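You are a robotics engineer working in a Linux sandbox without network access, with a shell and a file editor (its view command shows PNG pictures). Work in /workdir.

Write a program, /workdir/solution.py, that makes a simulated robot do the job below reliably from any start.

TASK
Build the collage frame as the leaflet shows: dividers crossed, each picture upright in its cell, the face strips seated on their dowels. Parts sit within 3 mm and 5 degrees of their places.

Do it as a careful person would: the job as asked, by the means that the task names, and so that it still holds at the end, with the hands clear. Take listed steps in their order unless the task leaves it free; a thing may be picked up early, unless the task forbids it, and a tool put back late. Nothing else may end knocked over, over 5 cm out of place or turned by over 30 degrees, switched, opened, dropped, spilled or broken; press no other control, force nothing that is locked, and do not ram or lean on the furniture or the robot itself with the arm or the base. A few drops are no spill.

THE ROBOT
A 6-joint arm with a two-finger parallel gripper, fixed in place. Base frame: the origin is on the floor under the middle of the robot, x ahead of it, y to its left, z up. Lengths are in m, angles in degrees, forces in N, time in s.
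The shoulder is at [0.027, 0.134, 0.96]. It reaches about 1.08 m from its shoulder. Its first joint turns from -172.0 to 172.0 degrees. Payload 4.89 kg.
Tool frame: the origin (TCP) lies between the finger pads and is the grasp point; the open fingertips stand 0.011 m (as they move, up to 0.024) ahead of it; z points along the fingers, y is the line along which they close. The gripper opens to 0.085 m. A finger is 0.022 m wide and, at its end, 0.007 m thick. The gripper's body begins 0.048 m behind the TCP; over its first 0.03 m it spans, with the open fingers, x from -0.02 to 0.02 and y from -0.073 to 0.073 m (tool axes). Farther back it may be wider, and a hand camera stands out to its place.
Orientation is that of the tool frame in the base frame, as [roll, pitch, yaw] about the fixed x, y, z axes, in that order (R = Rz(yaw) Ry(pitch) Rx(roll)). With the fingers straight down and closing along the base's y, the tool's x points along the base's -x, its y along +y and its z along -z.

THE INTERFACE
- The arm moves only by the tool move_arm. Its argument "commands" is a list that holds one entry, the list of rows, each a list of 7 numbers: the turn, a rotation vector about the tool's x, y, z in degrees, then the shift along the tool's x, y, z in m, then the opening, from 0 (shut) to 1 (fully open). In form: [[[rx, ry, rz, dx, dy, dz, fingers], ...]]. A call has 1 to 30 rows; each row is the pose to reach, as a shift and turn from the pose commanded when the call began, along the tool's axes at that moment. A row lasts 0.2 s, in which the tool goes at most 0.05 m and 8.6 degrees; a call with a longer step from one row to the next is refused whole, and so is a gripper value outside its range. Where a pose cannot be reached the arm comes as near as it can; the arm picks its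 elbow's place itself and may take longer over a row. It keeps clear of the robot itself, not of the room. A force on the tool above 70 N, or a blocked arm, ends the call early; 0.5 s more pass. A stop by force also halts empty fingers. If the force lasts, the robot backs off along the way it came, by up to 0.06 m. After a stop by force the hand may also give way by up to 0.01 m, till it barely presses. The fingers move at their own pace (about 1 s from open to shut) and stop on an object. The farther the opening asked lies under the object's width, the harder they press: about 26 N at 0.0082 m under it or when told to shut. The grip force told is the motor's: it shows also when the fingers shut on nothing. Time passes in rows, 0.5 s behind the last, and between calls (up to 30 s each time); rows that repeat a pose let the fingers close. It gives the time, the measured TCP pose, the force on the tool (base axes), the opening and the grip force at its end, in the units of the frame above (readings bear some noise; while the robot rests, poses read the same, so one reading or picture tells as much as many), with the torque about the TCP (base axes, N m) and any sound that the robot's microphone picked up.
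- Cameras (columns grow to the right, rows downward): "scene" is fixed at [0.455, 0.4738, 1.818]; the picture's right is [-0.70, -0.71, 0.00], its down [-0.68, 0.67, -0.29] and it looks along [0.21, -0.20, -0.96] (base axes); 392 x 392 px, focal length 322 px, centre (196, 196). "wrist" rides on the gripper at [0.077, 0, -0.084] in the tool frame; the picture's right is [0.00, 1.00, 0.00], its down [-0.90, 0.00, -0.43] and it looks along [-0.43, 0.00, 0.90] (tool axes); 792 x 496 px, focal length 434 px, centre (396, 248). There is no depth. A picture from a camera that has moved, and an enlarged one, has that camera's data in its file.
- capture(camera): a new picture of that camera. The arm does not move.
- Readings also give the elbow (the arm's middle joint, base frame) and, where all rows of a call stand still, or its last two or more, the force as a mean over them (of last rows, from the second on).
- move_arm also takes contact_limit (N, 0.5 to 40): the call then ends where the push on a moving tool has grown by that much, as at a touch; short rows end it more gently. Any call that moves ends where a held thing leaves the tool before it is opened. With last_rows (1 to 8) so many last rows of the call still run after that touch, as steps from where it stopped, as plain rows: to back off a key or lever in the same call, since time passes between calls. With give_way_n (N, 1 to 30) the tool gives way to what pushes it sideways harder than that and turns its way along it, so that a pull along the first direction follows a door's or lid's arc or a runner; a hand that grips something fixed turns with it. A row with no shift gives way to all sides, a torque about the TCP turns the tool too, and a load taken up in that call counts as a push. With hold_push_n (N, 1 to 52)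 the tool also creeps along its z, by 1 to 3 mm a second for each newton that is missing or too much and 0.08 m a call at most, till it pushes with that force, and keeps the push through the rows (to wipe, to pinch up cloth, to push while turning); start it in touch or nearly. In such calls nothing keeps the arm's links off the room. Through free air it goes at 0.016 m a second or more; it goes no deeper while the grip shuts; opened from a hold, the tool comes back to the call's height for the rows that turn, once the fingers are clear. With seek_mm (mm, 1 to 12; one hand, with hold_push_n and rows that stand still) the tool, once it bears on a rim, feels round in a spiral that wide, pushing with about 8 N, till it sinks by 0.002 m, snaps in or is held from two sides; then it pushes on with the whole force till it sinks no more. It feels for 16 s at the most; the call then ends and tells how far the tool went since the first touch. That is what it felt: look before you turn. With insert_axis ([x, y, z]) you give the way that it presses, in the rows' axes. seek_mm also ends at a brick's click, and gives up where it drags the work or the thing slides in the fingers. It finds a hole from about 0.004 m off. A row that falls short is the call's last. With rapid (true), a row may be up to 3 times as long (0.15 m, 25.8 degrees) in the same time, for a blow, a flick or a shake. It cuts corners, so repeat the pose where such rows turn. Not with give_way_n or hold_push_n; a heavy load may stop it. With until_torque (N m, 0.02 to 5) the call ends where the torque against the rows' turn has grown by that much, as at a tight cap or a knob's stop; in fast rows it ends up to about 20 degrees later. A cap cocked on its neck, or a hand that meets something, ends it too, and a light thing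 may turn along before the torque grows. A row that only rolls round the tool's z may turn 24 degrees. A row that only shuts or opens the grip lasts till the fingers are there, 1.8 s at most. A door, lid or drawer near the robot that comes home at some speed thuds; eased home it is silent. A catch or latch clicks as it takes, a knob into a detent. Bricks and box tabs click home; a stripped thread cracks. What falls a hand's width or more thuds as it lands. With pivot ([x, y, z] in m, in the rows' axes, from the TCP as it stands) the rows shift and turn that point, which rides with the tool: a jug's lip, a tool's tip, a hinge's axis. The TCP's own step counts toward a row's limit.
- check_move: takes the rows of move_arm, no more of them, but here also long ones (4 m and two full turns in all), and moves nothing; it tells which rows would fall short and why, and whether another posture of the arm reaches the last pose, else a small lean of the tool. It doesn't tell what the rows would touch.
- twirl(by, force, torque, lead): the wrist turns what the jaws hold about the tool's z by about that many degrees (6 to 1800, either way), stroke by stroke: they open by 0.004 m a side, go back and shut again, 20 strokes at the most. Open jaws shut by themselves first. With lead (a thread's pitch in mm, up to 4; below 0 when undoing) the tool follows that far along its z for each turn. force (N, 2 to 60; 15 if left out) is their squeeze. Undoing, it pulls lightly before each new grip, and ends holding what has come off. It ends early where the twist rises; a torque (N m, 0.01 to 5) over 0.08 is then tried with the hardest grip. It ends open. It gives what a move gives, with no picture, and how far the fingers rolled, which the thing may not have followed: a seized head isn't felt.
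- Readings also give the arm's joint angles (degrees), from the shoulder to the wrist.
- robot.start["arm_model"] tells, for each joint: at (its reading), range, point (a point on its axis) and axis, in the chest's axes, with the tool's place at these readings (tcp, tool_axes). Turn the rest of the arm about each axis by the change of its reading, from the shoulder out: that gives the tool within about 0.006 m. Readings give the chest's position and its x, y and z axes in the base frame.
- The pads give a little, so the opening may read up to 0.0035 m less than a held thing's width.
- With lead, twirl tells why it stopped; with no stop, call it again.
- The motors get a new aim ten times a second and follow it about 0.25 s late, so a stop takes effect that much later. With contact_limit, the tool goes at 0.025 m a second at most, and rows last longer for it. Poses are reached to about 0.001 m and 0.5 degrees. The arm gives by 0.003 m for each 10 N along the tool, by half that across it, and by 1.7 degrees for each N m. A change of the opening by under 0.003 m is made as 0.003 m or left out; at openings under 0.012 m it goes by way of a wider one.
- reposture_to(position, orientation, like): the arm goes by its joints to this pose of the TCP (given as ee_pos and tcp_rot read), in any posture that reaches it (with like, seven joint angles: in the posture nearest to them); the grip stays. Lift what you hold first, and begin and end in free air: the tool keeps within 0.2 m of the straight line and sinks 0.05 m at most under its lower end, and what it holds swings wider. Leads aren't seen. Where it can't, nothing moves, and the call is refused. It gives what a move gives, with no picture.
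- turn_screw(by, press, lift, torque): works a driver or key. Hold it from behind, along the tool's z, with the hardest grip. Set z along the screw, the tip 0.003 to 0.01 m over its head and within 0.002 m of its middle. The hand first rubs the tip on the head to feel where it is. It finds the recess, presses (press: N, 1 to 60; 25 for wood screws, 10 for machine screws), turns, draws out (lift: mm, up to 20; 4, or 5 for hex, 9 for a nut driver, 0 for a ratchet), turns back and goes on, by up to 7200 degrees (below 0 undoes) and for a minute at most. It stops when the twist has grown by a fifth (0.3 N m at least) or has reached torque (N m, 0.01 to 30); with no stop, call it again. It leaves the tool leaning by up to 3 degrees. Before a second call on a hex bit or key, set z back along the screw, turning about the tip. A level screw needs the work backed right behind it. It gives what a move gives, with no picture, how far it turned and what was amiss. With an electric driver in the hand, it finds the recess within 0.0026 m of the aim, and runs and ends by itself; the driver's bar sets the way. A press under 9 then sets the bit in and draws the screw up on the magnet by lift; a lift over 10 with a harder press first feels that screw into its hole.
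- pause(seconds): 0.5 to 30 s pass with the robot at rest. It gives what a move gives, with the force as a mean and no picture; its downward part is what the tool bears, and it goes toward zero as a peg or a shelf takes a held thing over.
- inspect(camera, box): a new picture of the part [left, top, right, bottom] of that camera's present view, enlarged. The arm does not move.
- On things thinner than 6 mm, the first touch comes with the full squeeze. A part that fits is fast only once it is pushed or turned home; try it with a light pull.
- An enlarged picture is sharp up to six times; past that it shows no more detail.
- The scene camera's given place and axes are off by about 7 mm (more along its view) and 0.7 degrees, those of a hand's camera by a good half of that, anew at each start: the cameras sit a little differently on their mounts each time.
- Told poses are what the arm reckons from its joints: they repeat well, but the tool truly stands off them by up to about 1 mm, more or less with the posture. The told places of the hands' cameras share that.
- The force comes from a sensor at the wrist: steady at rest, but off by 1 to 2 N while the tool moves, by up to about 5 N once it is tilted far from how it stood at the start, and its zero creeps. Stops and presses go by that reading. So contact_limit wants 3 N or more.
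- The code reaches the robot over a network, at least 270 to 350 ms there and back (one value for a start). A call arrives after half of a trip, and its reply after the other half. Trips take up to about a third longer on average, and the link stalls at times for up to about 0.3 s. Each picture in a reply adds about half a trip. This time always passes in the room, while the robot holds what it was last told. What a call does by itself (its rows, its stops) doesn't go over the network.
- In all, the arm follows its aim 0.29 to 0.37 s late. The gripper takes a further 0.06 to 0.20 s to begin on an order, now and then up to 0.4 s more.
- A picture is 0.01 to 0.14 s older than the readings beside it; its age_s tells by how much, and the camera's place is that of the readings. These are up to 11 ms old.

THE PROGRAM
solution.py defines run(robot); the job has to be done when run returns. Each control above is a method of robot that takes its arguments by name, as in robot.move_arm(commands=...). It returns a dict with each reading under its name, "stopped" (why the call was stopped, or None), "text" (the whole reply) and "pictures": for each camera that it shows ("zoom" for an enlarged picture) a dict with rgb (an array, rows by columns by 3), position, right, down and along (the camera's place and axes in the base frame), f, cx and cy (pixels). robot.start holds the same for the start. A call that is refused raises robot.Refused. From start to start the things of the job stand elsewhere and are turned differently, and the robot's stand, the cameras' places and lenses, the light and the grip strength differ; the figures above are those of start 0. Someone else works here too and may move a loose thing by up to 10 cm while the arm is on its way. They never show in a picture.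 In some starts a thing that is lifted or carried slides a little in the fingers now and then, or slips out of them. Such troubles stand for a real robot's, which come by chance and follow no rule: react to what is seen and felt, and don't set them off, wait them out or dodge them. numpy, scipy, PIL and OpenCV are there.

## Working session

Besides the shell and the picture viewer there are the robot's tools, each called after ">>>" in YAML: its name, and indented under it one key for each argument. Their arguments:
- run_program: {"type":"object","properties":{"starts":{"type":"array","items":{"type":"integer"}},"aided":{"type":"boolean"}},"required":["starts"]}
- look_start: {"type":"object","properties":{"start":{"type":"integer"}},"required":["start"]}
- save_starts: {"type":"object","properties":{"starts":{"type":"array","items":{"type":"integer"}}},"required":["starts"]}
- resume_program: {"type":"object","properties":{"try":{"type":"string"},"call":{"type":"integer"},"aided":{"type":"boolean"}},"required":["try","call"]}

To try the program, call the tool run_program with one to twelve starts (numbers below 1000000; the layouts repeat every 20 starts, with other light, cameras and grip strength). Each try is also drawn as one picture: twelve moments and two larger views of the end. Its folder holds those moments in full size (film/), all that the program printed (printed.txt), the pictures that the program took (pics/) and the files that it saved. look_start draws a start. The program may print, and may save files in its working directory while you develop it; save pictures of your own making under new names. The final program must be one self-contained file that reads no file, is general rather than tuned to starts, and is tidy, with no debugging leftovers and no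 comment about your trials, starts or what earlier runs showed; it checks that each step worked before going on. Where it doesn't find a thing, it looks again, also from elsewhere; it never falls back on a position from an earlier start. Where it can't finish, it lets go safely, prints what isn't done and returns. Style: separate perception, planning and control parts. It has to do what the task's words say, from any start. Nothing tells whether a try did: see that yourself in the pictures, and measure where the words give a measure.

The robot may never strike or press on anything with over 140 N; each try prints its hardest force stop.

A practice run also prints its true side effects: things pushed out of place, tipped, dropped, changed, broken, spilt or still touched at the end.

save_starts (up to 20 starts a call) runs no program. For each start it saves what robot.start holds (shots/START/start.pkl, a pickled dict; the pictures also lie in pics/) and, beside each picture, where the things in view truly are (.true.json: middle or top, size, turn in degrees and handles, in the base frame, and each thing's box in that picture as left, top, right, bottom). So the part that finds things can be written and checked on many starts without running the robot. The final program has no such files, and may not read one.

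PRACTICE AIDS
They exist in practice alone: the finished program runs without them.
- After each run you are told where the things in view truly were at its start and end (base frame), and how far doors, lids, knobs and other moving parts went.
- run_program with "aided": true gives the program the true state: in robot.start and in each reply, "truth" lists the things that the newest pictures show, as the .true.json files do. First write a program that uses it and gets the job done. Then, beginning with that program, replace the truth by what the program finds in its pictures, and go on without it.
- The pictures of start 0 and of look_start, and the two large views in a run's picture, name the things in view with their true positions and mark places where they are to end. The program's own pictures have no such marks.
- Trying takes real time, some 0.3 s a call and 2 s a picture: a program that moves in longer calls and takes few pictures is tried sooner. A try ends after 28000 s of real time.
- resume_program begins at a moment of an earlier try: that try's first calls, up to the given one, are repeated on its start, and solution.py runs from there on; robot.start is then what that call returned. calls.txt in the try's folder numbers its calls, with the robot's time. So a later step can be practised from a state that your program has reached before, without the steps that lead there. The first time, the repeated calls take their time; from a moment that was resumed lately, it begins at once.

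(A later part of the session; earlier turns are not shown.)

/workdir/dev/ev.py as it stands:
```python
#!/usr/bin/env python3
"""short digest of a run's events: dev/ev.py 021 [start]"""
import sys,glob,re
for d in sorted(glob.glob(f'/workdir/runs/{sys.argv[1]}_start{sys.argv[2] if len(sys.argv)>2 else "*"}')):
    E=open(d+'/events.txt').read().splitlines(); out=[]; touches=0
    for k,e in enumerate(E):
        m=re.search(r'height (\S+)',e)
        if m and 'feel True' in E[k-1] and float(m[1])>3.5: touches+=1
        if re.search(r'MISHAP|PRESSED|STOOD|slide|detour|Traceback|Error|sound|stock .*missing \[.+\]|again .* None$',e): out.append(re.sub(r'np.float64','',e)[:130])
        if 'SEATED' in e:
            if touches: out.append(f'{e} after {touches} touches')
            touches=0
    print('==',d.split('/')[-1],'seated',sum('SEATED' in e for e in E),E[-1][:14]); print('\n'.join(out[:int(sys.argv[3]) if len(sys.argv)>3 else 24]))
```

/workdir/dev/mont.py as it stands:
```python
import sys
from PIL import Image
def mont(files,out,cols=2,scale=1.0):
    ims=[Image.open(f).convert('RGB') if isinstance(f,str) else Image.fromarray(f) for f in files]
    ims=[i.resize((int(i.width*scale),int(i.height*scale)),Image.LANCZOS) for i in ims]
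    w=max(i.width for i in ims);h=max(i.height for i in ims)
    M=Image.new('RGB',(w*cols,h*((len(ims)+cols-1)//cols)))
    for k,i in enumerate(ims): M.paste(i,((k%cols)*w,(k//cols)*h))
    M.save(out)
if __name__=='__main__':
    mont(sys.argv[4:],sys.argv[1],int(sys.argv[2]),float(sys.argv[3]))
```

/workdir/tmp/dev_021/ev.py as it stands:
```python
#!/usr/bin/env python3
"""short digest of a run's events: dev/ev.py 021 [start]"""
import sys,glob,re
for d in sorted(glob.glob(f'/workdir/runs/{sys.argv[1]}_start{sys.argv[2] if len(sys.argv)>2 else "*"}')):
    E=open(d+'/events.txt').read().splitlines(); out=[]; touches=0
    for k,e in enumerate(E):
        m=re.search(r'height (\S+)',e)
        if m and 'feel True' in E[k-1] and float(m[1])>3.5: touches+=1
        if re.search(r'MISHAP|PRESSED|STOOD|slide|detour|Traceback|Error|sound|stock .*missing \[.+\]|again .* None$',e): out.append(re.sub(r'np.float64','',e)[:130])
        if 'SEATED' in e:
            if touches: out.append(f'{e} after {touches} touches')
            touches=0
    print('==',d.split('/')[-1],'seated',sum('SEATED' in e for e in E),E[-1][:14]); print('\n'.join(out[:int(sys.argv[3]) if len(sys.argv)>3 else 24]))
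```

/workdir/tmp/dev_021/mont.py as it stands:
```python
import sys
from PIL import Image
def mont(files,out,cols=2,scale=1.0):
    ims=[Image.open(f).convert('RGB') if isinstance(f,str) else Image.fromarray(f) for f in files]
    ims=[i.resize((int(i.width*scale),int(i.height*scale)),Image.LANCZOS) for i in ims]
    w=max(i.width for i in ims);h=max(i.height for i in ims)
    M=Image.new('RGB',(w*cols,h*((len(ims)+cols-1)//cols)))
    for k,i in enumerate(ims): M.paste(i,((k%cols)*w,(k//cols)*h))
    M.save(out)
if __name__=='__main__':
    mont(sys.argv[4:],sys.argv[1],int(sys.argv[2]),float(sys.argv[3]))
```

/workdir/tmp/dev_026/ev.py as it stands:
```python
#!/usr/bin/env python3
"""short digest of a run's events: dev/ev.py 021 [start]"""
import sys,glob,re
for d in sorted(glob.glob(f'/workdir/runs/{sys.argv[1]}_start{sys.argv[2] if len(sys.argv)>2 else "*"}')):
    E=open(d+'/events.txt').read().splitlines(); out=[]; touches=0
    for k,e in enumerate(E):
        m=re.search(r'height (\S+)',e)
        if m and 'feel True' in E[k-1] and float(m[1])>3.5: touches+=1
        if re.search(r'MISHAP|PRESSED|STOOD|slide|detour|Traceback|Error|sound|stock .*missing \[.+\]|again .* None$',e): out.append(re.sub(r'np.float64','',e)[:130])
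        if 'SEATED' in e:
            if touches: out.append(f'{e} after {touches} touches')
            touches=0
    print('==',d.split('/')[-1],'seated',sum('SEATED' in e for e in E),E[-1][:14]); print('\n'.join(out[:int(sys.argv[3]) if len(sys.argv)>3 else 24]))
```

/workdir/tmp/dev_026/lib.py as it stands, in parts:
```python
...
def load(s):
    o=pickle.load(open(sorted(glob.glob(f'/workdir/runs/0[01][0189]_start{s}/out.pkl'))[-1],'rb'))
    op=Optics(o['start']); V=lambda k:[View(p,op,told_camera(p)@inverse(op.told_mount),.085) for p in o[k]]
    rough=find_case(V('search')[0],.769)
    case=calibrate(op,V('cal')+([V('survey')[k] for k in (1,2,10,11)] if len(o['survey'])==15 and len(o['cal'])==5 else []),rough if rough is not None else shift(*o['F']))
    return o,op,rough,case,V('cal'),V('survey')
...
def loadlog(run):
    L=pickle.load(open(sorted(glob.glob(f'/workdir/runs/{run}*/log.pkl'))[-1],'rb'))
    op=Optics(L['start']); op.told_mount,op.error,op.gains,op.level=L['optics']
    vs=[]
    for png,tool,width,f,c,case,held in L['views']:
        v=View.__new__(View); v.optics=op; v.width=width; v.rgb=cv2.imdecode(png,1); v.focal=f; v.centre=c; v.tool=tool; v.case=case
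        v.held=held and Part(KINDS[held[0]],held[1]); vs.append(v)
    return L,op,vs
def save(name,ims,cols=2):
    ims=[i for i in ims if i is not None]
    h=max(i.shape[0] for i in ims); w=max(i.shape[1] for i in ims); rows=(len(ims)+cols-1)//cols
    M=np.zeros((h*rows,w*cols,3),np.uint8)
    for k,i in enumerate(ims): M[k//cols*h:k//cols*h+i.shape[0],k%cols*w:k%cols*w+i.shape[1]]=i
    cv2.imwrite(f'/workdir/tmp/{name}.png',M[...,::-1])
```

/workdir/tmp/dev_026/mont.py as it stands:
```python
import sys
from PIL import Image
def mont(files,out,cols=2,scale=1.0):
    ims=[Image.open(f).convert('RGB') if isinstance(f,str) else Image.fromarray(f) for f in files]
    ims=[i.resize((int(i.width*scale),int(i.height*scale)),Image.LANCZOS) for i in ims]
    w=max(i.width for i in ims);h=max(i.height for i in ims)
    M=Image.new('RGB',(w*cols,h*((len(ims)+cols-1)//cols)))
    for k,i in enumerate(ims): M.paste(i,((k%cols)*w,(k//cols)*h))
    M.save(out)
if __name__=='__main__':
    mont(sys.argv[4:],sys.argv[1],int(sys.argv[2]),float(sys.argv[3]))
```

>>> run_program:
  starts: [55,58,32,36]
  aided: true

```text
start 55: the program ran to its end; ended at 1269 s after 558 calls; force stops 0; side effects: none; picture: runs/028_start55/film.png
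truly, at the start (base frame, m): long divider middle [0.625, 0.268, 0.756], turned -90.0 degrees; long divider middle [0.585, 0.268, 0.756], turned -90.0 degrees; short divider middle [0.615, 0.548, 0.756], turned -90.0 degrees; short divider middle [0.58, 0.548, 0.756], turned -90.0 degrees; picture block middle [0.568, -0.02, 0.758], turned 10.0 degrees; picture block middle [0.82, 0.078, 0.758], turned -90.0 degrees; picture block middle [0.731, 0.033, 0.758], turned 87.0 degrees; picture block middle [0.626, -0.171, 0.756], turned -92.0 degrees; picture block middle [0.911, 0.013, 0.755], turned -116.0 degrees; picture block middle [0.904, -0.109, 0.756], turned 92.0 degrees; picture block middle [0.803, -0.004, 0.758], turned 54.0 degrees; picture block middle [0.705, -0.147, 0.758], turned -37.0 degrees; picture block middle [0.573, 0.095, 0.758], turned -101.0 degrees; long face strip middle [0.765, 0.456, 0.764], turned 0.0 degrees; short face strip middle [0.765, 0.524, 0.764], turned 0.0 degrees; long face strip middle [0.82, 0.701, 0.756], turned -21.0 degrees
truly, at the end (base frame, m): long divider middle [0.74, 0.268, 0.762], turned -90.0 degrees; long divider middle [0.79, 0.268, 0.762], turned -90.0 degrees; short divider middle [0.765, 0.237, 0.762], turned -180.0 degrees; short divider middle [0.765, 0.299, 0.762], turned 180.0 degrees; picture block middle [0.814, 0.33, 0.764], turned -90.0 degrees; picture block middle [0.814, 0.268, 0.764], turned -90.0 degrees; picture block middle [0.814, 0.207, 0.764], turned -90.0 degrees; picture block middle [0.765, 0.33, 0.764], turned -90.0 degrees; picture block middle [0.765, 0.267, 0.764], turned -91.0 degrees; picture block middle [0.765, 0.207, 0.764], turned -90.0 degrees; picture block middle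 [0.716, 0.329, 0.764], turned -90.0 degrees; picture block middle [0.716, 0.269, 0.764], turned -90.0 degrees; picture block middle [0.716, 0.207, 0.764], turned -90.0 degrees; long face strip middle [0.852, 0.268, 0.773], turned 90.0 degrees; short face strip middle [0.765, 0.163, 0.773], turned 0.0 degrees; long face strip middle [0.678, 0.268, 0.773], turned -90.0 degrees
blue picture: the part slipped out of the fingers
The frame is built.
filled 17 mishaps 1 real 1073

start 58: the program ran to its end; ended at 1359 s after 609 calls; force stops 0; side effects: none; picture: runs/028_start58/film.png
truly, at the start (base frame, m): long divider middle [0.575, 0.218, 0.756], turned -90.0 degrees; long divider middle [0.498, 0.115, 0.742], turned 96.0 degrees; short divider middle [0.565, 0.498, 0.756], turned -90.0 degrees; short divider middle [0.521, 0.328, 0.756], turned -119.0 degrees; picture block middle [0.695, -0.177, 0.758], turned 88.0 degrees; picture block middle [0.774, 0.05, 0.758], turned -7.0 degrees; picture block middle [0.611, -0.063, 0.758], turned 62.0 degrees; picture block middle [0.857, -0.04, 0.756], turned -61.0 degrees; picture block middle [0.519, -0.178, 0.758], turned -93.0 degrees; picture block middle [0.531, -0.07, 0.758], turned -14.0 degrees; picture block middle [0.761, -0.102, 0.758], turned -173.0 degrees; picture block middle [0.627, 0.022, 0.758], turned -179.0 degrees; picture block middle [0.851, -0.149, 0.757], turned -144.0 degrees; long face strip middle [0.715, 0.406, 0.764], turned 0.0 degrees; short face strip middle [0.715, 0.474, 0.764], turned 0.0 degrees; long face strip middle [0.79, 0.664, 0.76], turned -153.0 degrees
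truly, at the end (base frame, m): long divider middle [0.74, 0.218, 0.762], turned -90.0 degrees; long divider middle [0.691, 0.218, 0.762], turned 90.0 degrees; short divider middle [0.715, 0.187, 0.762], turned -180.0 degrees; short divider middle [0.715, 0.249, 0.762], turned 180.0 degrees; picture block middle [0.764, 0.28, 0.764], turned -90.0 degrees; picture block middle [0.764, 0.218, 0.764], turned -90.0 degrees; picture block middle [0.764, 0.157, 0.764], turned -89.0 degrees; picture block middle [0.716, 0.279, 0.764], turned -90.0 degrees; picture block middle [0.715, 0.219, 0.764], turned -90.0 degrees; picture block middle [0.715, 0.157, 0.764], turned -90.0 degrees; picture block middle [0.666, 0.28, 0.764], turned -90.0 degrees; picture block middle [0.666, 0.219, 0.764], turned -90.0 degrees; picture block middle [0.665, 0.157, 0.764], turned -90.0 degrees; long face strip middle [0.802, 0.218, 0.773], turned 90.0 degrees; short face strip middle [0.715, 0.113, 0.773], turned 0.0 degrees; long face strip middle [0.628, 0.218, 0.773], turned -90.0 degrees
yellow picture: the part slipped out of the fingers
long face strip: the long face strip did not go in
The frame is built.
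filled 17 mishaps 2 real 1140

start 32: the program ran to its end; ended at 1340 s after 586 calls; force stops 0; side effects: none; picture: runs/028_start32/film.png
truly, at the start (base frame, m): long divider middle [0.525, 0.168, 0.756], turned -90.0 degrees; long divider middle [0.485, 0.168, 0.756], turned -90.0 degrees; short divider middle [0.687, 0.61, 0.742], turned -178.0 degrees; short divider middle [0.48, 0.448, 0.756], turned -90.0 degrees; picture block middle [0.63, -0.212, 0.758], turned -90.0 degrees; picture block middle [0.802, -0.105, 0.756], turned -117.0 degrees; picture block middle [0.609, -0.124, 0.758], turned 110.0 degrees; picture block middle [0.741, -0.001, 0.758], turned -64.0 degrees; picture block middle [0.506, -0.2, 0.758], turned 86.0 degrees; picture block middle [0.63, -0.022, 0.758], turned -90.0 degrees; picture block middle [0.453, -0.038, 0.755], turned -103.0 degrees; picture block middle [0.556, -0.023, 0.758], turned 145.0 degrees; picture block middle [0.699, -0.145, 0.758], turned -175.0 degrees; long face strip middle [0.665, 0.356, 0.764], turned 0.0 degrees; short face strip middle [0.665, 0.424, 0.764], turned 0.0 degrees; long face strip middle [0.665, 0.56, 0.764], turned 0.0 degrees
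truly, at the end (base frame, m): long divider middle [0.64, 0.167, 0.762], turned -90.0 degrees; long divider middle [0.689, 0.167, 0.762], turned -90.0 degrees; short divider middle [0.665, 0.198, 0.762], turned -180.0 degrees; short divider middle [0.665, 0.137, 0.762], turned -180.0 degrees; picture block middle [0.713, 0.229, 0.764], turned -90.0 degrees; picture block middle [0.714, 0.168, 0.764], turned -90.0 degrees; picture block middle [0.714, 0.106, 0.764], turned -90.0 degrees; picture block middle [0.665, 0.229, 0.764], turned -90.0 degrees; picture block middle [0.665, 0.168, 0.764], turned -90.0 degrees; picture block middle [0.665, 0.107, 0.764], turned -90.0 degrees; picture block middle [0.615, 0.229, 0.764], turned -90.0 degrees; picture block middle [0.616, 0.168, 0.764], turned -90.0 degrees; picture block middle [0.615, 0.106, 0.764], turned -90.0 degrees; long face strip middle [0.752, 0.167, 0.773], turned 90.0 degrees; short face strip middle [0.665, 0.062, 0.773], turned 0.0 degrees; long face strip middle [0.577, 0.167, 0.773], turned -90.0 degrees
short divider: found no way to take the short divider
The frame is built.
filled 17 mishaps 1 real 1148

start 36: the program ran to its end; ended at 1629 s after 734 calls; force stops 0; side effects: none; picture: runs/028_start36/film.png
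truly, at the start (base frame, m): long divider middle [0.575, 0.218, 0.756], turned -90.0 degrees; long divider middle [0.494, 0.256, 0.746], turned 77.0 degrees; short divider middle [0.565, 0.498, 0.756], turned -90.0 degrees; short divider middle [0.5, 0.435, 0.748], turned 70.0 degrees; picture block middle [0.6, -0.08, 0.758], turned -31.0 degrees; picture block middle [0.82, 0.02, 0.758], turned -3.0 degrees; picture block middle [0.857, -0.058, 0.756], turned -123.0 degrees; picture block middle [0.7, -0.218, 0.757], turned 109.0 degrees; picture block middle [0.508, -0.034, 0.756], turned -62.0 degrees; picture block middle [0.735, 0.052, 0.758], turned -166.0 degrees; picture block middle [0.686, -0.082, 0.758], turned 80.0 degrees; picture block middle [0.505, 0.068, 0.756], turned 100.0 degrees; picture block middle [0.776, -0.165, 0.758], turned -76.0 degrees; long face strip middle [0.715, 0.406, 0.764], turned 0.0 degrees; short face strip middle [0.715, 0.474, 0.764], turned 0.0 degrees; long face strip middle [0.64, 0.628, 0.764], turned 10.0 degrees
truly, at the end (base frame, m): long divider middle [0.74, 0.218, 0.762], turned 90.0 degrees; long divider middle [0.69, 0.218, 0.762], turned 90.0 degrees; short divider middle [0.715, 0.188, 0.762], turned -180.0 degrees; short divider middle [0.715, 0.249, 0.762], turned 0.0 degrees; picture block middle [0.764, 0.28, 0.764], turned -90.0 degrees; picture block middle [0.765, 0.219, 0.764], turned -90.0 degrees; picture block middle [0.907, -0.037, 0.749], turned -116.0 degrees; picture block middle [0.7, -0.219, 0.756], turned 109.0 degrees; picture block middle [0.507, -0.034, 0.756], turned -62.0 degrees; picture block middle [0.735, 0.052, 0.758], turned -166.0 degrees; picture block middle [0.686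, -0.082, 0.758], turned 80.0 degrees; picture block middle [0.505, 0.067, 0.755], turned 99.0 degrees; picture block middle [0.776, -0.165, 0.758], turned -76.0 degrees; long face strip middle [0.715, 0.406, 0.764], turned 0.0 degrees; short face strip middle [0.715, 0.474, 0.764], turned 0.0 degrees; long face strip middle [0.64, 0.628, 0.764], turned 10.0 degrees
long divider: the long divider did not meet the rim
long divider: the part slipped out of the fingers
green picture: the green picture has moved
green picture: found no way to take the green picture
green picture: found no way to take the green picture
green picture: found no way to take the green picture
green picture: found no way to take the green picture
green picture: found no way to take the green picture
green picture: found no way to take the green picture
green picture: found no way to take the green picture
green picture: found no way to take the green picture
green picture: found no way to take the green picture
green picture: found no way to take the green picture
green picture: found no way to take the green picture
green picture: found no way to take the green picture
green picture: found no way to take the green picture
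green picture: found no way to take the green picture
green picture: found no way to take the green picture
Not done: green picture, yellow picture, red picture, teal picture, purple picture, brown picture, pink picture, long face strip, long face strip, short face strip, short face strip
filled 6 mishaps 18 real 1434
```

```bash
cd /workdir && python3 dev/ev.py 028 36 60; grep -n "green" runs/028_start36/events.txt | head -12
```

```text
== 028_start36 seated 6 [730 1618s] st
[59 143s] MISHAP the long divider did not meet the rim
[117 280s] SEATED long divider after 1 touches
[122 287s]  detour ((1.0), [0.0, 61.0, 2.0, -90.0, -0.0, 0.0])
[158 380s]  STOOD
[171 409s] MISHAP the part slipped out of the fingers
[331 778s] SEATED short divider after 9 touches
[336 788s]  detour ((2.0), [0.0, 61.0, 2.0, -90.0, 0.0, 0.0])
[372 879s]  STOOD
[404 948s] SEATED short divider after 1 touches
[463 1072s] MISHAP the green picture has moved
[475 1094s]  again green picture [109, 110, 108, 111] None
[480 1107s]  detour None
[480 1107s]  slide None
[480 1107s] MISHAP found no way to take the green picture
[497 1142s]  detour None
[497 1142s]  slide None
[497 1142s] MISHAP found no way to take the green picture
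[514 1177s]  detour None
[514 1177s]  slide None
[514 1177s] MISHAP found no way to take the green picture
[531 1211s]  detour None
[531 1211s]  slide None
[531 1211s] MISHAP found no way to take the green picture
[548 1245s]  detour None
[548 1245s]  slide None
[548 1245s] MISHAP found no way to take the green picture
[565 1280s]  detour None
[565 1280s]  slide None
[565 1280s] MISHAP found no way to take the green picture
[582 1315s]  detour None
[582 1315s]  slide None
[582 1315s] MISHAP found no way to take the green picture
[599 1349s]  detour None
[599 1349s]  slide None
[599 1349s] MISHAP found no way to take the green picture
[616 1384s]  detour None
[616 1384s]  slide None
[616 1384s] MISHAP found no way to take the green picture
[633 1419s]  detour None
[633 1419s]  slide None
[633 1419s] MISHAP found no way to take the green picture
[650 1454s]  detour None
[650 1454s]  slide None
[650 1454s] MISHAP found no way to take the green picture
[667 1489s]  detour None
[667 1489s]  slide None
[667 1489s] MISHAP found no way to take the green picture
[684 1524s]  detour None
[684 1524s]  slide None
[684 1524s] MISHAP found no way to take the green picture
[701 1559s]  detour None
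[701 1559s]  slide None
[701 1559s] MISHAP found no way to take the green picture
[718 1593s]  detour None
[718 1593s]  slide None
[718 1593s] MISHAP found no way to take the green picture
225:[460 1065s]  again green picture [105, 106] ('green picture', 0.76, [142.96, -277.06, -13.3, -10.98, 5.79, -122.52], 'TRUE d[-0.3, -0.3, 1.0] dyaw -0.6 tilt 12/10.2')
226:[460 1065s] PICK green picture cost 2.1 open 60 [11.08, 0.0, 23.94, 12.56, 0.0, 179.56]
228:[463 1072s] MISHAP the green picture has moved
231:[475 1094s]  again green picture [109, 110, 108, 111] None
233:[480 1107s]  again green picture [112, 113] ('green picture', 0.7, [191.76, -255.06, -19.46, 1.36, -0.95, -116.08], 'TRUE d[0.2, -1.0, -0.0] dyaw -0.1 tilt 0/1.4')
236:[480 1107s] MISHAP found no way to take the green picture
238:[492 1132s]  again green picture [115, 116, 117, 114] ('green picture', 0.73, [190.99, -254.9, -18.56, 0.35, 0.33, -116.14], 'TRUE d[0.9, -1.0, -1.3] dyaw 0.0 tilt 0/0.4')
240:[497 1142s]  again green picture [118, 119] ('green picture', 0.71, [191.51, -254.84, -20.34, 1.49, -1.06, -116.05], 'TRUE d[0.4, -1.0, 0.5] dyaw -0.1 tilt 0/1.5')
243:[497 1142s] MISHAP found no way to take the green picture
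245:[509 1166s]  again green picture [121, 122, 123, 120] ('green picture', 0.73, [190.96, -254.75, -18.69, 0.58, 1.61, -115.79], 'TRUE d[1.0, -1.1, -0.8] dyaw -0.3 tilt 0/1.4')
247:[514 1177s]  again green picture [124, 125] ('green picture', 0.73, [191.77, -254.54, -20.2, 1.52, -1.02, -116.04], 'TRUE d[0.2, -1.3, 0.7] dyaw -0.1 tilt 0/1.5')
250:[514 1177s] MISHAP found no way to take the green picture
```

View /workdir/runs/028_start36/film.png

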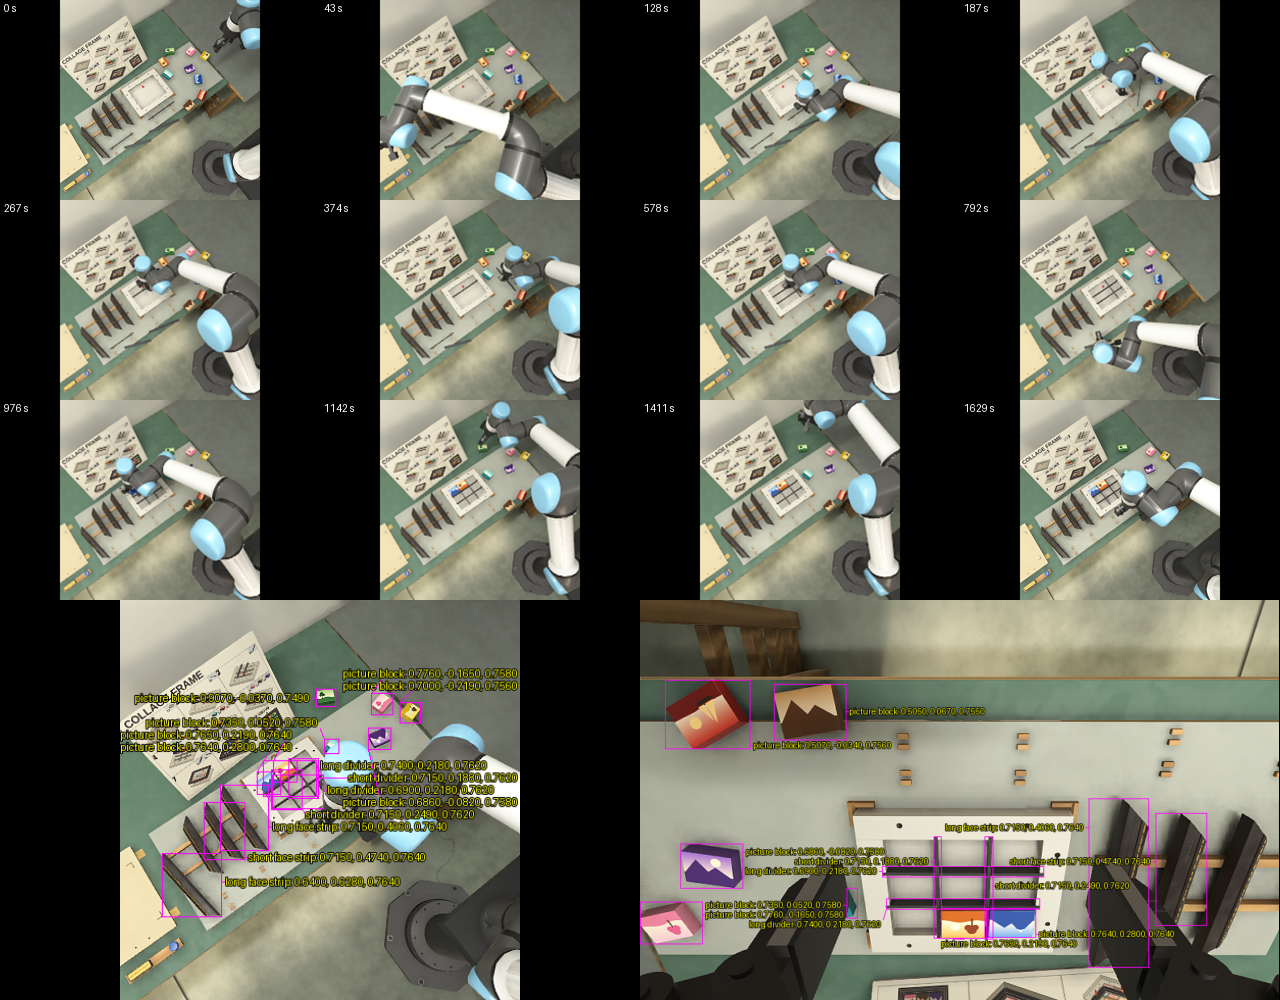

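```bash
cd /workdir && cat dev/lib.py && ls shots | head -30 && python3 - <<'E'
import json,glob
f=sorted(glob.glob('/workdir/shots/16/pics/*scene*.true.json'))[0]
t=json.load(open(f)); 
print(type(t), [x.get('name',x.get('what')) for x in (t if isinstance(t,list) else t.get('things'))])
E
```

```text
import glob,pickle,sys,os,time
for f in sorted(glob.glob('/workdir/dev/p[0-9]*.py')): exec(compile(open(f).read(),f,'exec'))
sys.path.insert(0,'/workdir/dev')
from mont import mont
np.set_printoptions(precision=4,suppress=True,linewidth=160)
def load(s):
    o=pickle.load(open(sorted(glob.glob(f'/workdir/runs/0[01][0189]_start{s}/out.pkl'))[-1],'rb'))
    op=Optics(o['start']); V=lambda k:[View(p,op,told_camera(p)@inverse(op.told_mount),.085) for p in o[k]]
    rough=find_case(V('search')[0],.769)
    case=calibrate(op,V('cal')+([V('survey')[k] for k in (1,2,10,11)] if len(o['survey'])==15 and len(o['cal'])==5 else []),rough if rough is not None else shift(*o['F']))
    return o,op,rough,case,V('cal'),V('survey')
def draw(view,items,zoom=3,box=None,pad=25):
    """items: (shape,pose,style[,others]) -> enlarged crop with traced points (green matched / red not)"""
    P=np.vstack([view.project(apply(i[1],i[0].corners)) for i in items])
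    l,t=np.maximum(P.min(0)-pad,0).astype(int); r,b=np.minimum(P.max(0)+pad,view.rgb.shape[1::-1]).astype(int)
    if box is not None: l,t,r,b=box
    if r-l<10 or b-t<10: return None
    im=cv2.resize(np.ascontiguousarray(view.rgb[t:b,l:r]),None,fx=zoom,fy=zoom,interpolation=cv2.INTER_CUBIC)
    for it in items:
        line=trace(view,it[0],it[1],it[2],it[3] if len(it)>3 else ())
        if not len(line.local): continue
        off,w=find_edges(view,it[2],line,2)
        for p,o_,w_ in zip(line.pixels,off,w):
            c=(0,255,0) if w_>.5 and abs(o_)<1.2 else (255,0,0) if w_<=.5 else (255,0,255)
            cv2.circle(im,tuple((((p-[l,t])+.5)*zoom*8-4).astype(int)),8,c,-1,shift=3)
    return im
KINDS={k.name:k for k in (LONG_DIVIDER,SHORT_DIVIDER,LONG_STRIP,SHORT_STRIP,BLOCK)}
def loadlog(run):
    L=pickle.load(open(sorted(glob.glob(f'/workdir/runs/{run}*/log.pkl'))[-1],'rb'))
    op=Optics(L['start']); op.told_mount,op.error,op.gains,op.level=L['optics']
    vs=[]
    for png,tool,width,f,c,case,held in L['views']:
        v=View.__new__(View); v.optics=op; v.width=width; v.rgb=cv2.imdecode(png,1); v.focal=f; v.centre=c; v.tool=tool; v.case=case
        v.held=held and Part(KINDS[held[0]],held[1]); vs.append(v)
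    return L,op,vs
def save(name,ims,cols=2):
    ims=[i for i in ims if i is not None]
    h=max(i.shape[0] for i in ims); w=max(i.shape[1] for i in ims); rows=(len(ims)+cols-1)//cols
    M=np.zeros((h*rows,w*cols,3),np.uint8)
    for k,i in enumerate(ims): M[k//cols*h:k//cols*h+i.shape[0],k%cols*w:k%cols*w+i.shape[1]]=i
    cv2.imwrite(f'/workdir/tmp/{name}.png',M[...,::-1])
0
1
10
11
12
13
14
15
16
17
18
19
2
3
4
5
6
7
8
9
<class 'dict'> ['long divider', 'long divider', 'short divider', 'short divider', 'picture block', 'picture block', 'picture block', 'picture block', 'picture block', 'picture block', 'picture block', 'picture block', 'picture block', 'long face strip', 'short face strip', 'long face strip']
```

```bash
cd /workdir && cat dev/p3a_view.py | head -110
```

```text
# ======================================================================================
# Perception: pictures and the hand camera's calibration
# ======================================================================================

def told_camera(picture):
    axes = np.column_stack([picture["right"], picture["down"], picture["along"]])
    return pose(Rotation.from_matrix(axes).as_matrix(), picture["position"])


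def told_tool(reading):
    return pose(Rotation.from_euler("xyz", reading["tcp_rot"], degrees=True).as_matrix(), reading["ee_pos"])


class Optics:
    """What is known of the hand camera: its seat on the tool and its colour cast."""

    def __init__(self, start):
        self.told_mount = inverse(told_tool(start)) @ told_camera(start["pictures"]["wrist"])
        self.error = np.eye(4)
        self.gains = np.ones(3)
        self.level = 0.0

    @property
    def mount(self):
        return self.told_mount @ self.error


def sample(image, pixels):
    """Bilinear look-up at an array of (column, row) pairs."""
    flat = np.clip(pixels, -1e4, 1e4).reshape(-1, 2).astype(np.float32)
    grid = np.resize(flat, (len(flat) // 512 + 1, 512, 2))
    values = cv2.remap(image, grid[..., 0], grid[..., 1], cv2.INTER_LINEAR, borderMode=cv2.BORDER_REPLICATE)
    return values.reshape(-1, *image.shape[2:])[:len(flat)].reshape(*pixels.shape[:-1], *image.shape[2:])


def ramp(values, low, high):
    return np.clip((values - low) / (high - low), 0.0, 1.0)


def closed(image, size):
    """The image with dark things narrower than size filled in by their surroundings."""
    kernel = cv2.getStructuringElement(cv2.MORPH_RECT, (int(size) | 1, int(size) | 1))
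    return cv2.morphologyEx(image, cv2.MORPH_CLOSE, kernel)


class View:
    """One picture of the hand camera."""

    def __init__(self, picture, optics, tool, width):
        self.optics, self.tool, self.width, self.rgb = optics, tool, width, picture["rgb"]
        self.focal, self.centre = picture["f"], np.array([picture["cx"], picture["cy"]]) - 0.5

    @property
    def camera(self):
        return self.tool @ self.optics.mount

    @property
    def eye(self):
        return self.camera[:3, 3]

    def project(self, points):
        local = apply(inverse(self.camera), points)
        return self.centre + self.focal * local[..., :2] / np.maximum(local[..., 2:], 0.01)

    def onto_level(self, pixels, height):
        """Where the rays through these pixels meet a level plane."""
        local = (np.asarray(pixels, float) - self.centre) / self.focal
        rays = np.concatenate([local, np.ones_like(local[..., :1])], -1) @ self.camera[:3, :3].T
        return self.eye + rays * (height - self.eye[2]) / np.minimum(rays[..., 2:], -0.05)

    def scale(self, point):
        """Pixels to the metre at this point."""
        return self.focal / max(apply(inverse(self.camera), point)[2], 0.05)

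    def silhouette(self, solids, grow=0):
        mask = np.zeros(self.rgb.shape[:2], np.uint8)
        for solid in solids:
            corners = np.round(np.clip(self.project(solid.corners), -1e4, 1e4) * 8).astype(np.int32)
            cv2.fillConvexPoly(mask, cv2.convexHull(corners), 1, shift=3)
        return cv2.dilate(mask, np.ones((2 * grow + 1, 2 * grow + 1), np.uint8)) if grow else mask

    @cached_property
    def clear(self):
        """1 where the room is seen, 0 on the fingers and the picture's border."""
        fingers = [solid.moved(self.tool) for solid in finger_solids(self.width)]
        mask = 1 - self.silhouette(fingers, grow=7)
        mask[:3], mask[-3:], mask[:, :3], mask[:, -3:] = 0, 0, 0, 0
        return mask.astype(np.float32)

    def shows(self, points):
        return sample(self.clear, self.project(points)) > 0.99

    @cached_property
    def colour(self):
        return cv2.GaussianBlur(self.rgb.astype(np.float32), (0, 0), 0.7) * self.optics.gains.astype(np.float32)

    @cached_property
    def brightness(self):
        """The green channel, lifted so that the green table counts as light as the mat."""
        red, green, blue = np.moveaxis(self.colour, -1, 0)
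        return green + 1.8 * np.clip(green - red, 0, None) + 0.5 * np.clip(red - green - 10, 0, None)

    @cached_property
    def greenness(self):
        """About 0.1 on the table's top, in light or shade, and 0 on greys and browns."""
        red, green, _ = np.moveaxis(cv2.GaussianBlur(self.colour, (0, 0), 0.6), -1, 0)
        return np.clip((green - red) / (green + red + 25), -0.01, 0.15)

    @cached_property
    def darkness(self):
```

```bash
cd /workdir && sed -n 110,205p dev/p3a_view.py; cat dev/p3b_fit.py
```

```text
    def darkness(self):
        """1 on the dark dividers and strips, 0 on what they lie on."""
        size = 0.06 * self.focal / max(self.eye[2] - self.optics.level, 0.08)
        ground = cv2.blur(closed(cv2.medianBlur(self.brightness, 5), size), (15, 15))
        red, green, blue = np.moveaxis(self.colour, -1, 0)
        tint = np.maximum.reduce([1.6 * (green - red), red - blue, blue - red]) / (self.colour.max(-1) + 15)
        return ramp(self.brightness / np.minimum(ground, 215), 0.74, 0.54) * ramp(tint, 0.4, 0.22)

    @cached_property
    def gold(self):
        """How much a pixel looks like a strip's gilt bead or like bare wood."""
        red, green, blue = np.moveaxis(self.colour, -1, 0)
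        return ramp((np.minimum(red, 1.5 * green) - blue) / (red + 25), 0.15, 0.4)

    @cached_property
    def vivid(self):
        """1 on the picture blocks' colours, 0 on greys and on the green of the table."""
        hue, saturation, value = np.moveaxis(cv2.cvtColor(self.colour / 255, cv2.COLOR_RGB2HSV), -1, 0)
        table = ramp(np.abs(hue - 152), 24, 16) * ramp(saturation, 0.62, 0.5)
        return ramp(saturation, 0.16, 0.3) * ramp(value, 0.1, 0.18) * (1 - table)

    def dark_spots(self, radius):
        """Middles of the round dark spots of about this radius (pixels)."""
        grey = cv2.GaussianBlur(self.rgb[..., 1].astype(np.float32), (0, 0), 0.7)
        ratio = grey / np.maximum(closed(grey, 3.5 * radius + 3), 1)
        count, labels, stats, _ = cv2.connectedComponentsWithStats((ratio < 0.68).astype(np.uint8))
        spots = []
        for k in range(1, count):
            left, top, wide, high, area = stats[k]
            disc = np.pi * radius ** 2
            if not (0.3 * disc < area < 2.6 * disc and area > 0.62 * wide * high and 0.45 < wide / high < 2.2):
                continue
            window = np.s_[max(top - 2, 0):top + high + 2, max(left - 2, 0):left + wide + 2]
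            weight = ramp(ratio[window], 0.85, 0.6) * ndimage.binary_dilation(labels[window] == k, iterations=2)
            row, column = ndimage.center_of_mass(weight)
            if self.clear[window].all():
                spots.append((window[1].start + column, window[0].start + row))
        return np.reshape(spots, (-1, 2))


def find_case(view, level):
    """The case's rough pose from its pattern of holes and its red arrow, or None."""
    spots = view.dark_spots(3.2 * MM * view.scale(view.onto_level(view.centre, level)))
    places = view.onto_level(spots, level)[:, :2] @ [1, 1j]
    pattern = HOLES[:, :2] @ [1, 1j]
    best, most = None, 5.5
    for (a, b), (i, j) in itertools.product(itertools.permutations(places, 2), ((0, 1), (2, 3), (4, 5), (6, 7))):
        twist = (b - a) / (pattern[j] - pattern[i])
        if abs(abs(twist) - 1) > 0.1:
            continue
        middle = a - twist * pattern[i]
        misses = np.abs((middle + twist * pattern)[:, None] - places).min(1)
        votes = np.sum(np.clip(1.2 - misses / 0.015, 0, 1))
        if votes > most:
            position = view.eye + (np.array([middle.real, middle.imag, level]) - view.eye) / abs(twist)
            case = shift(*position) @ turn(Z, np.degrees(np.angle(twist)))
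            around = ARROW + np.array([(x, y, 0) for x in range(-8, 9, 2) for y in range(-8, 9, 2)]) * MM
            red, green, _ = sample(view.rgb, view.project(apply(case, around))).astype(float).T
            if np.mean(red > 1.5 * green) > 0.12:
                best, most = case, votes
    return best


def calibrate(optics, views, case):
    """Adjusts the camera's seat and the case's pose together, on the holes seen from several sides.

    Returns the case's pose, or None if the views do not agree."""
    spots = [view.dark_spots(3.2 * MM * view.scale(case[:3, 3])) for view in views]
    latitude = np.array([8 * MM] * 3 + [0.02] * 3 + [0.03] * 3 + [0.002, 0.002, 0.1])

    def seen_at(x):
        optics.error = from_twist(x[:6] * latitude[:6])
        return [view.project(apply(case @ from_twist(x[6:] * latitude[6:]), HOLES)) for view in views]

    def misfit(x, pairs):
        pixels = seen_at(x)
        return np.r_[np.ravel([pixels[v][h] - spot for v, h, spot in pairs]) / 0.4, x]

    x = np.zeros(12)
    for reach in (26, 10, 3):
        pairs = [(v, h, found[np.linalg.norm(found - pixel, axis=1).argmin()])
                 for v, (found, pixels) in enumerate(zip(spots, seen_at(x))) for h, pixel in enumerate(pixels)
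                 if len(found) and np.linalg.norm(found - pixel, axis=1).min() < reach]
        if len(pairs) < 4 * len(views):
            return None
        x = least_squares(misfit, x, args=(pairs,), loss="soft_l1").x
    if np.median(np.abs(misfit(x, pairs)[:-12])) > 2.0:
        return None
    case = case @ from_twist(x[6:] * latitude[6:])
    patch = apply(case, [(a * MM, b * MM, FLOOR) for a in range(-60, 31, 10) for b in range(-80, 81, 10)])
    white = np.vstack([sample(view.rgb, view.project(patch))[view.shows(patch)] for view in views]).astype(float)
    white = white[white.max(1) <= max(np.percentile(white.max(1), 25), 235)]
    optics.gains, optics.level = np.median(white[:, 1:2] / white, 0), case[2, 3] + MAT
    return case


# ======================================================================================
# Perception: fitting a shape's edges to pictures
# ======================================================================================

def leeway(x, y, z, roll, pitch, yaw):
    """How far a pose may be off, along and about its own axes (mm and degrees)."""
    return np.r_[np.array([x, y, z]) * MM, np.radians([roll, pitch, yaw])]


@dataclass
class Trace:
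    """The points of a shape's edges that one view should show."""

    local: np.ndarray
    ends: np.ndarray    # -1 or +1 on the shape's two ends, else 0
    pixels: np.ndarray
    normals: np.ndarray


def trace(view, shape, p, style, others=()):
    """The edges that a view shows of a shape at p.

    Style 'dark' takes the silhouette and end faces at a grazing angle, which shine; 'colour' takes
    every edge in sight and 'light' the top's outline."""
    eye = apply(inverse(p), view.eye)
    toward = unit(eye - shape.points)
    first, second = np.sum(shape.first * toward, 1), np.sum(shape.second * toward, 1)
    border, slant = first * second < 0, np.minimum(first, second)
    inner = {"dark": (0 < slant) & (slant < 0.3) & (shape.ends != 0), "colour": border | (slant > 0.25), "light": first > 0}[style]
    chosen = np.flatnonzero((inner | border & (style == "dark")) & view.shows(apply(p, shape.points)))
    local, inner = shape.points[chosen], inner[chosen]
    across = unit(np.cross(shape.tangents[chosen], toward[chosen]))
    outward = shape.second[chosen] + shape.first[chosen] * (~inner | (style == "colour"))[:, None]
    across *= np.where(np.sum(across * outward, 1) < 0, -1, 1)[:, None]
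    keep = ~hidden(view.eye, apply(p, local), others, margin=0.4 * MM, until=0.985)
    keep[inner] &= ~hidden(eye, local[inner], shape.solids, margin=-0.1 * MM)
    keep[~inner] &= ~hidden(eye, (local + 0.8 * MM * across)[~inner], shape.solids, until=np.inf)
    normals = unit((across[keep] @ p[:3, :3].T @ view.camera[:3, :3])[:, :2])
    return Trace(local[keep], shape.ends[chosen[keep]], view.project(apply(p, local[keep])), normals)


def edge_strength(view, style, line, reach):
    """How strong an edge of this style is at each pixel step from -reach to reach along the normals."""
    steps = np.arange(-reach - 4, reach + 5)[:, None, None]
    normals = line.normals[:, None, None]
    places = line.pixels[:, None, None] + steps * normals + np.array([[-1.3], [0.0], [1.3]]) * (normals @ [[0, 1], [-1, 0]])
    if style != "light":
        colour = sample(view.colour, places).mean(2)
        change = 2 * np.linalg.norm(colour[:, 2:] - colour[:, :-2], axis=-1) / (colour[:, 1:-1].max(-1) + 70)
    if style != "colour":
        values = sample(view.brightness, places).mean(2)
        rise = (values[:, 2:] - values[:, :-2]) / (ndimage.maximum_filter1d(values, 9)[:, 1:-1] + 30)
    if style == "dark":
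        inside = sample(view.darkness, places - 2 * normals).mean(2)[:, 1:-1]
        green = sample(view.greenness, places).mean(2)
        change = np.maximum.reduce([4 * rise * (0.3 + 0.7 * inside), np.where(line.ends, 0.9, 0.3)[:, None] * change,
                                    14 * (green[:, 2:] - green[:, :-2])])
    elif style == "light":
        change = np.maximum(-6 * rise, 0)
    # The edges of things are sharp, those of shadows are soft.
    return change[:, 3:-3] - (0.5 if style == "dark" else 0.25) * (change[:, :-6] + change[:, 6:])


def find_edges(view, style, line, reach):
    """For each traced point, the offset (pixels) of the best edge nearby and how much to trust it."""
    strength = edge_strength(view, style, line, reach + 1)
    before, middle, after = strength[:, :-2], strength[:, 1:-1], strength[:, 2:]
    steps = np.arange(-reach, reach + 1)
    peaks = np.minimum(middle, 1.0) * ((middle >= before) & (middle > after)) * np.exp(-0.6 * (steps / reach) ** 2)
    pick = np.arange(len(peaks)), peaks.argmax(1)
    curve = np.minimum(before[pick] - 2 * middle[pick] + after[pick], -1e-6)
    offsets = steps[pick[1]] + np.clip(0.5 * (before[pick] - after[pick]) / curve, -0.5, 0.5)
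    return offsets, ramp(middle[pick], 0.08, 0.35) * (peaks[pick] > 0)


@dataclass
class Fit:
    pose: np.ndarray
    hits: np.ndarray    # for each point of its edges in sight: whether the picture has an edge there
    ends: np.ndarray
    shaded: np.ndarray  # whether the point lies against something dark, where no edge need show

    @property
    def matched(self):
        return self.hits.sum()

    @property
    def quality(self):
        """The share of the edges that were found; each end counts as much as if it were long."""
        ends = [(self.hits[self.ends == end].sum() + 1.5) / (np.sum(self.ends == end) + 2) for end in both(1)]
        expected = len(self.hits) - 0.6 * np.sum((1 - self.hits) * self.shaded)
        return self.matched / max(expected, 20) * (0.5 + 0.25 * min(ends) + 0.125 * sum(ends))


def slopes(view, line, p, about):
    """How far (pixels) each traced point moves along its normal for a small twist in the axes 'about'."""
    to_camera, arms = inverse(view.camera) @ p @ about, apply(inverse(about), line.local)
    seen = apply(to_camera, arms)
    slope = np.column_stack([line.normals, -np.sum(line.normals * seen[:, :2], 1) / seen[:, 2]])
    slope = (slope * view.focal / seen[:, 2:]) @ to_camera[:3, :3]
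    return np.hstack([slope, np.cross(arms, slope)])


def twists(x=(0,), y=(0,), z=(0,), roll=(0,), pitch=(0,), yaw=(0,)):
    """All combinations of these shifts (mm) and turns (degrees)."""
    return np.array(list(itertools.product(x, y, z, roll, pitch, yaw))) * leeway(1, 1, 1, 1, 1, 1)


def spread(reach, step):
    return step * np.arange(-int(reach / step), int(reach / step) + 1)


def search_shape(views, shape, style, guess, grids, others=(), about=np.eye(4), play=0.8 * MM):
    """Tries all twists of each grid in turn, and returns the pose that lies best on the views' edges."""
    tables = []
    for view in views:
        line = trace(view, shape, guess, style, others)
        if len(line.local):
            rows = slopes(view, line, guess, about)
            reach = int(min(np.abs(rows @ np.vstack(grids).T).max() + 4, 110))
            strength = np.clip(edge_strength(view, style, line, reach), 0, 0.7) * (1 + 2 * np.abs(line.ends))[:, None]
            blur = max(int(play * view.scale(guess[:3, 3])), 1)
            tables.append((rows, reach, ndimage.uniform_filter1d(ndimage.maximum_filter1d(strength, 2 * blur + 1), 3)))
    best = np.zeros(6)
    for grid in grids if tables else ():
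        tries = best + grid
        scores = sum(np.take_along_axis(table, np.clip(rows @ tries.T + reach + 0.5, 0, 2 * reach).astype(int), 1).sum(0)
                     for rows, reach, table in tables)
        best = tries[np.argmax(scores - 20 * np.linalg.norm(tries * [1, 1, 1, 0.05, 0.05, 0.05], axis=1))]
    return guess @ about @ from_twist(best) @ inverse(about)


def fit_shape(views, shape, style, guess, slack, reaches=(2.5, 1.2, 0.6), others=(), about=np.eye(4)):
    """Moves a shape from the guess till its edges lie on those of the views.

    The reaches are in mm; the slack counts in the axes 'about', which are given in the shape's."""
    p = guess
    for reach in reaches:
        rows, columns = [np.zeros((0, 6))], [np.zeros((5, 0))]
        for view in views:
            line = trace(view, shape, p, style, others)
            if len(line.local):
                radius = int(np.clip(np.ceil(reach * MM * view.scale(p[:3, 3])), 2, 40))
                shaded = sample(view.darkness, line.pixels + 3 * line.normals) * (style == "dark")
                rows.append(slopes(view, line, p, about))
                columns.append([*find_edges(view, style, line, radius), np.full(len(shaded), radius), line.ends, shaded])
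        rows, (offsets, trust, radii, ends, shaded) = np.vstack(rows), np.hstack(columns)
        step, drift = np.zeros(6), to_twist(inverse(guess @ about) @ p @ about)
        for tightness in (0.8, 0.5, 0.3, 0.2, 0.2):
            weights = 0.25 * trust / (1 + ((offsets - rows @ step) / np.maximum(tightness * radii, 0.5)) ** 2) ** 2
            step = np.linalg.solve((rows.T * weights) @ rows + np.diag(slack ** -2),
                                   (rows.T * weights) @ offsets - drift / slack ** 2)
        p = p @ about @ from_twist(step) @ inverse(about)
    return Fit(p, trust * ramp(np.abs(offsets - rows @ step), 2.2, 1.0), ends, shaded)
```

```bash
cd /workdir && python3 - <<'E'
exec(open('/workdir/dev/lib.py').read())
L,op,vs=loadlog('028_start36')
ims=[vs[k].rgb for k in (0,1,2,3,11,12,13,112,113)]
ims=[cv2.resize(i,None,fx=.6,fy=.6,interpolation=cv2.INTER_AREA) for i in ims]
save('a',ims,3)
E
```

```text
(no output)
```

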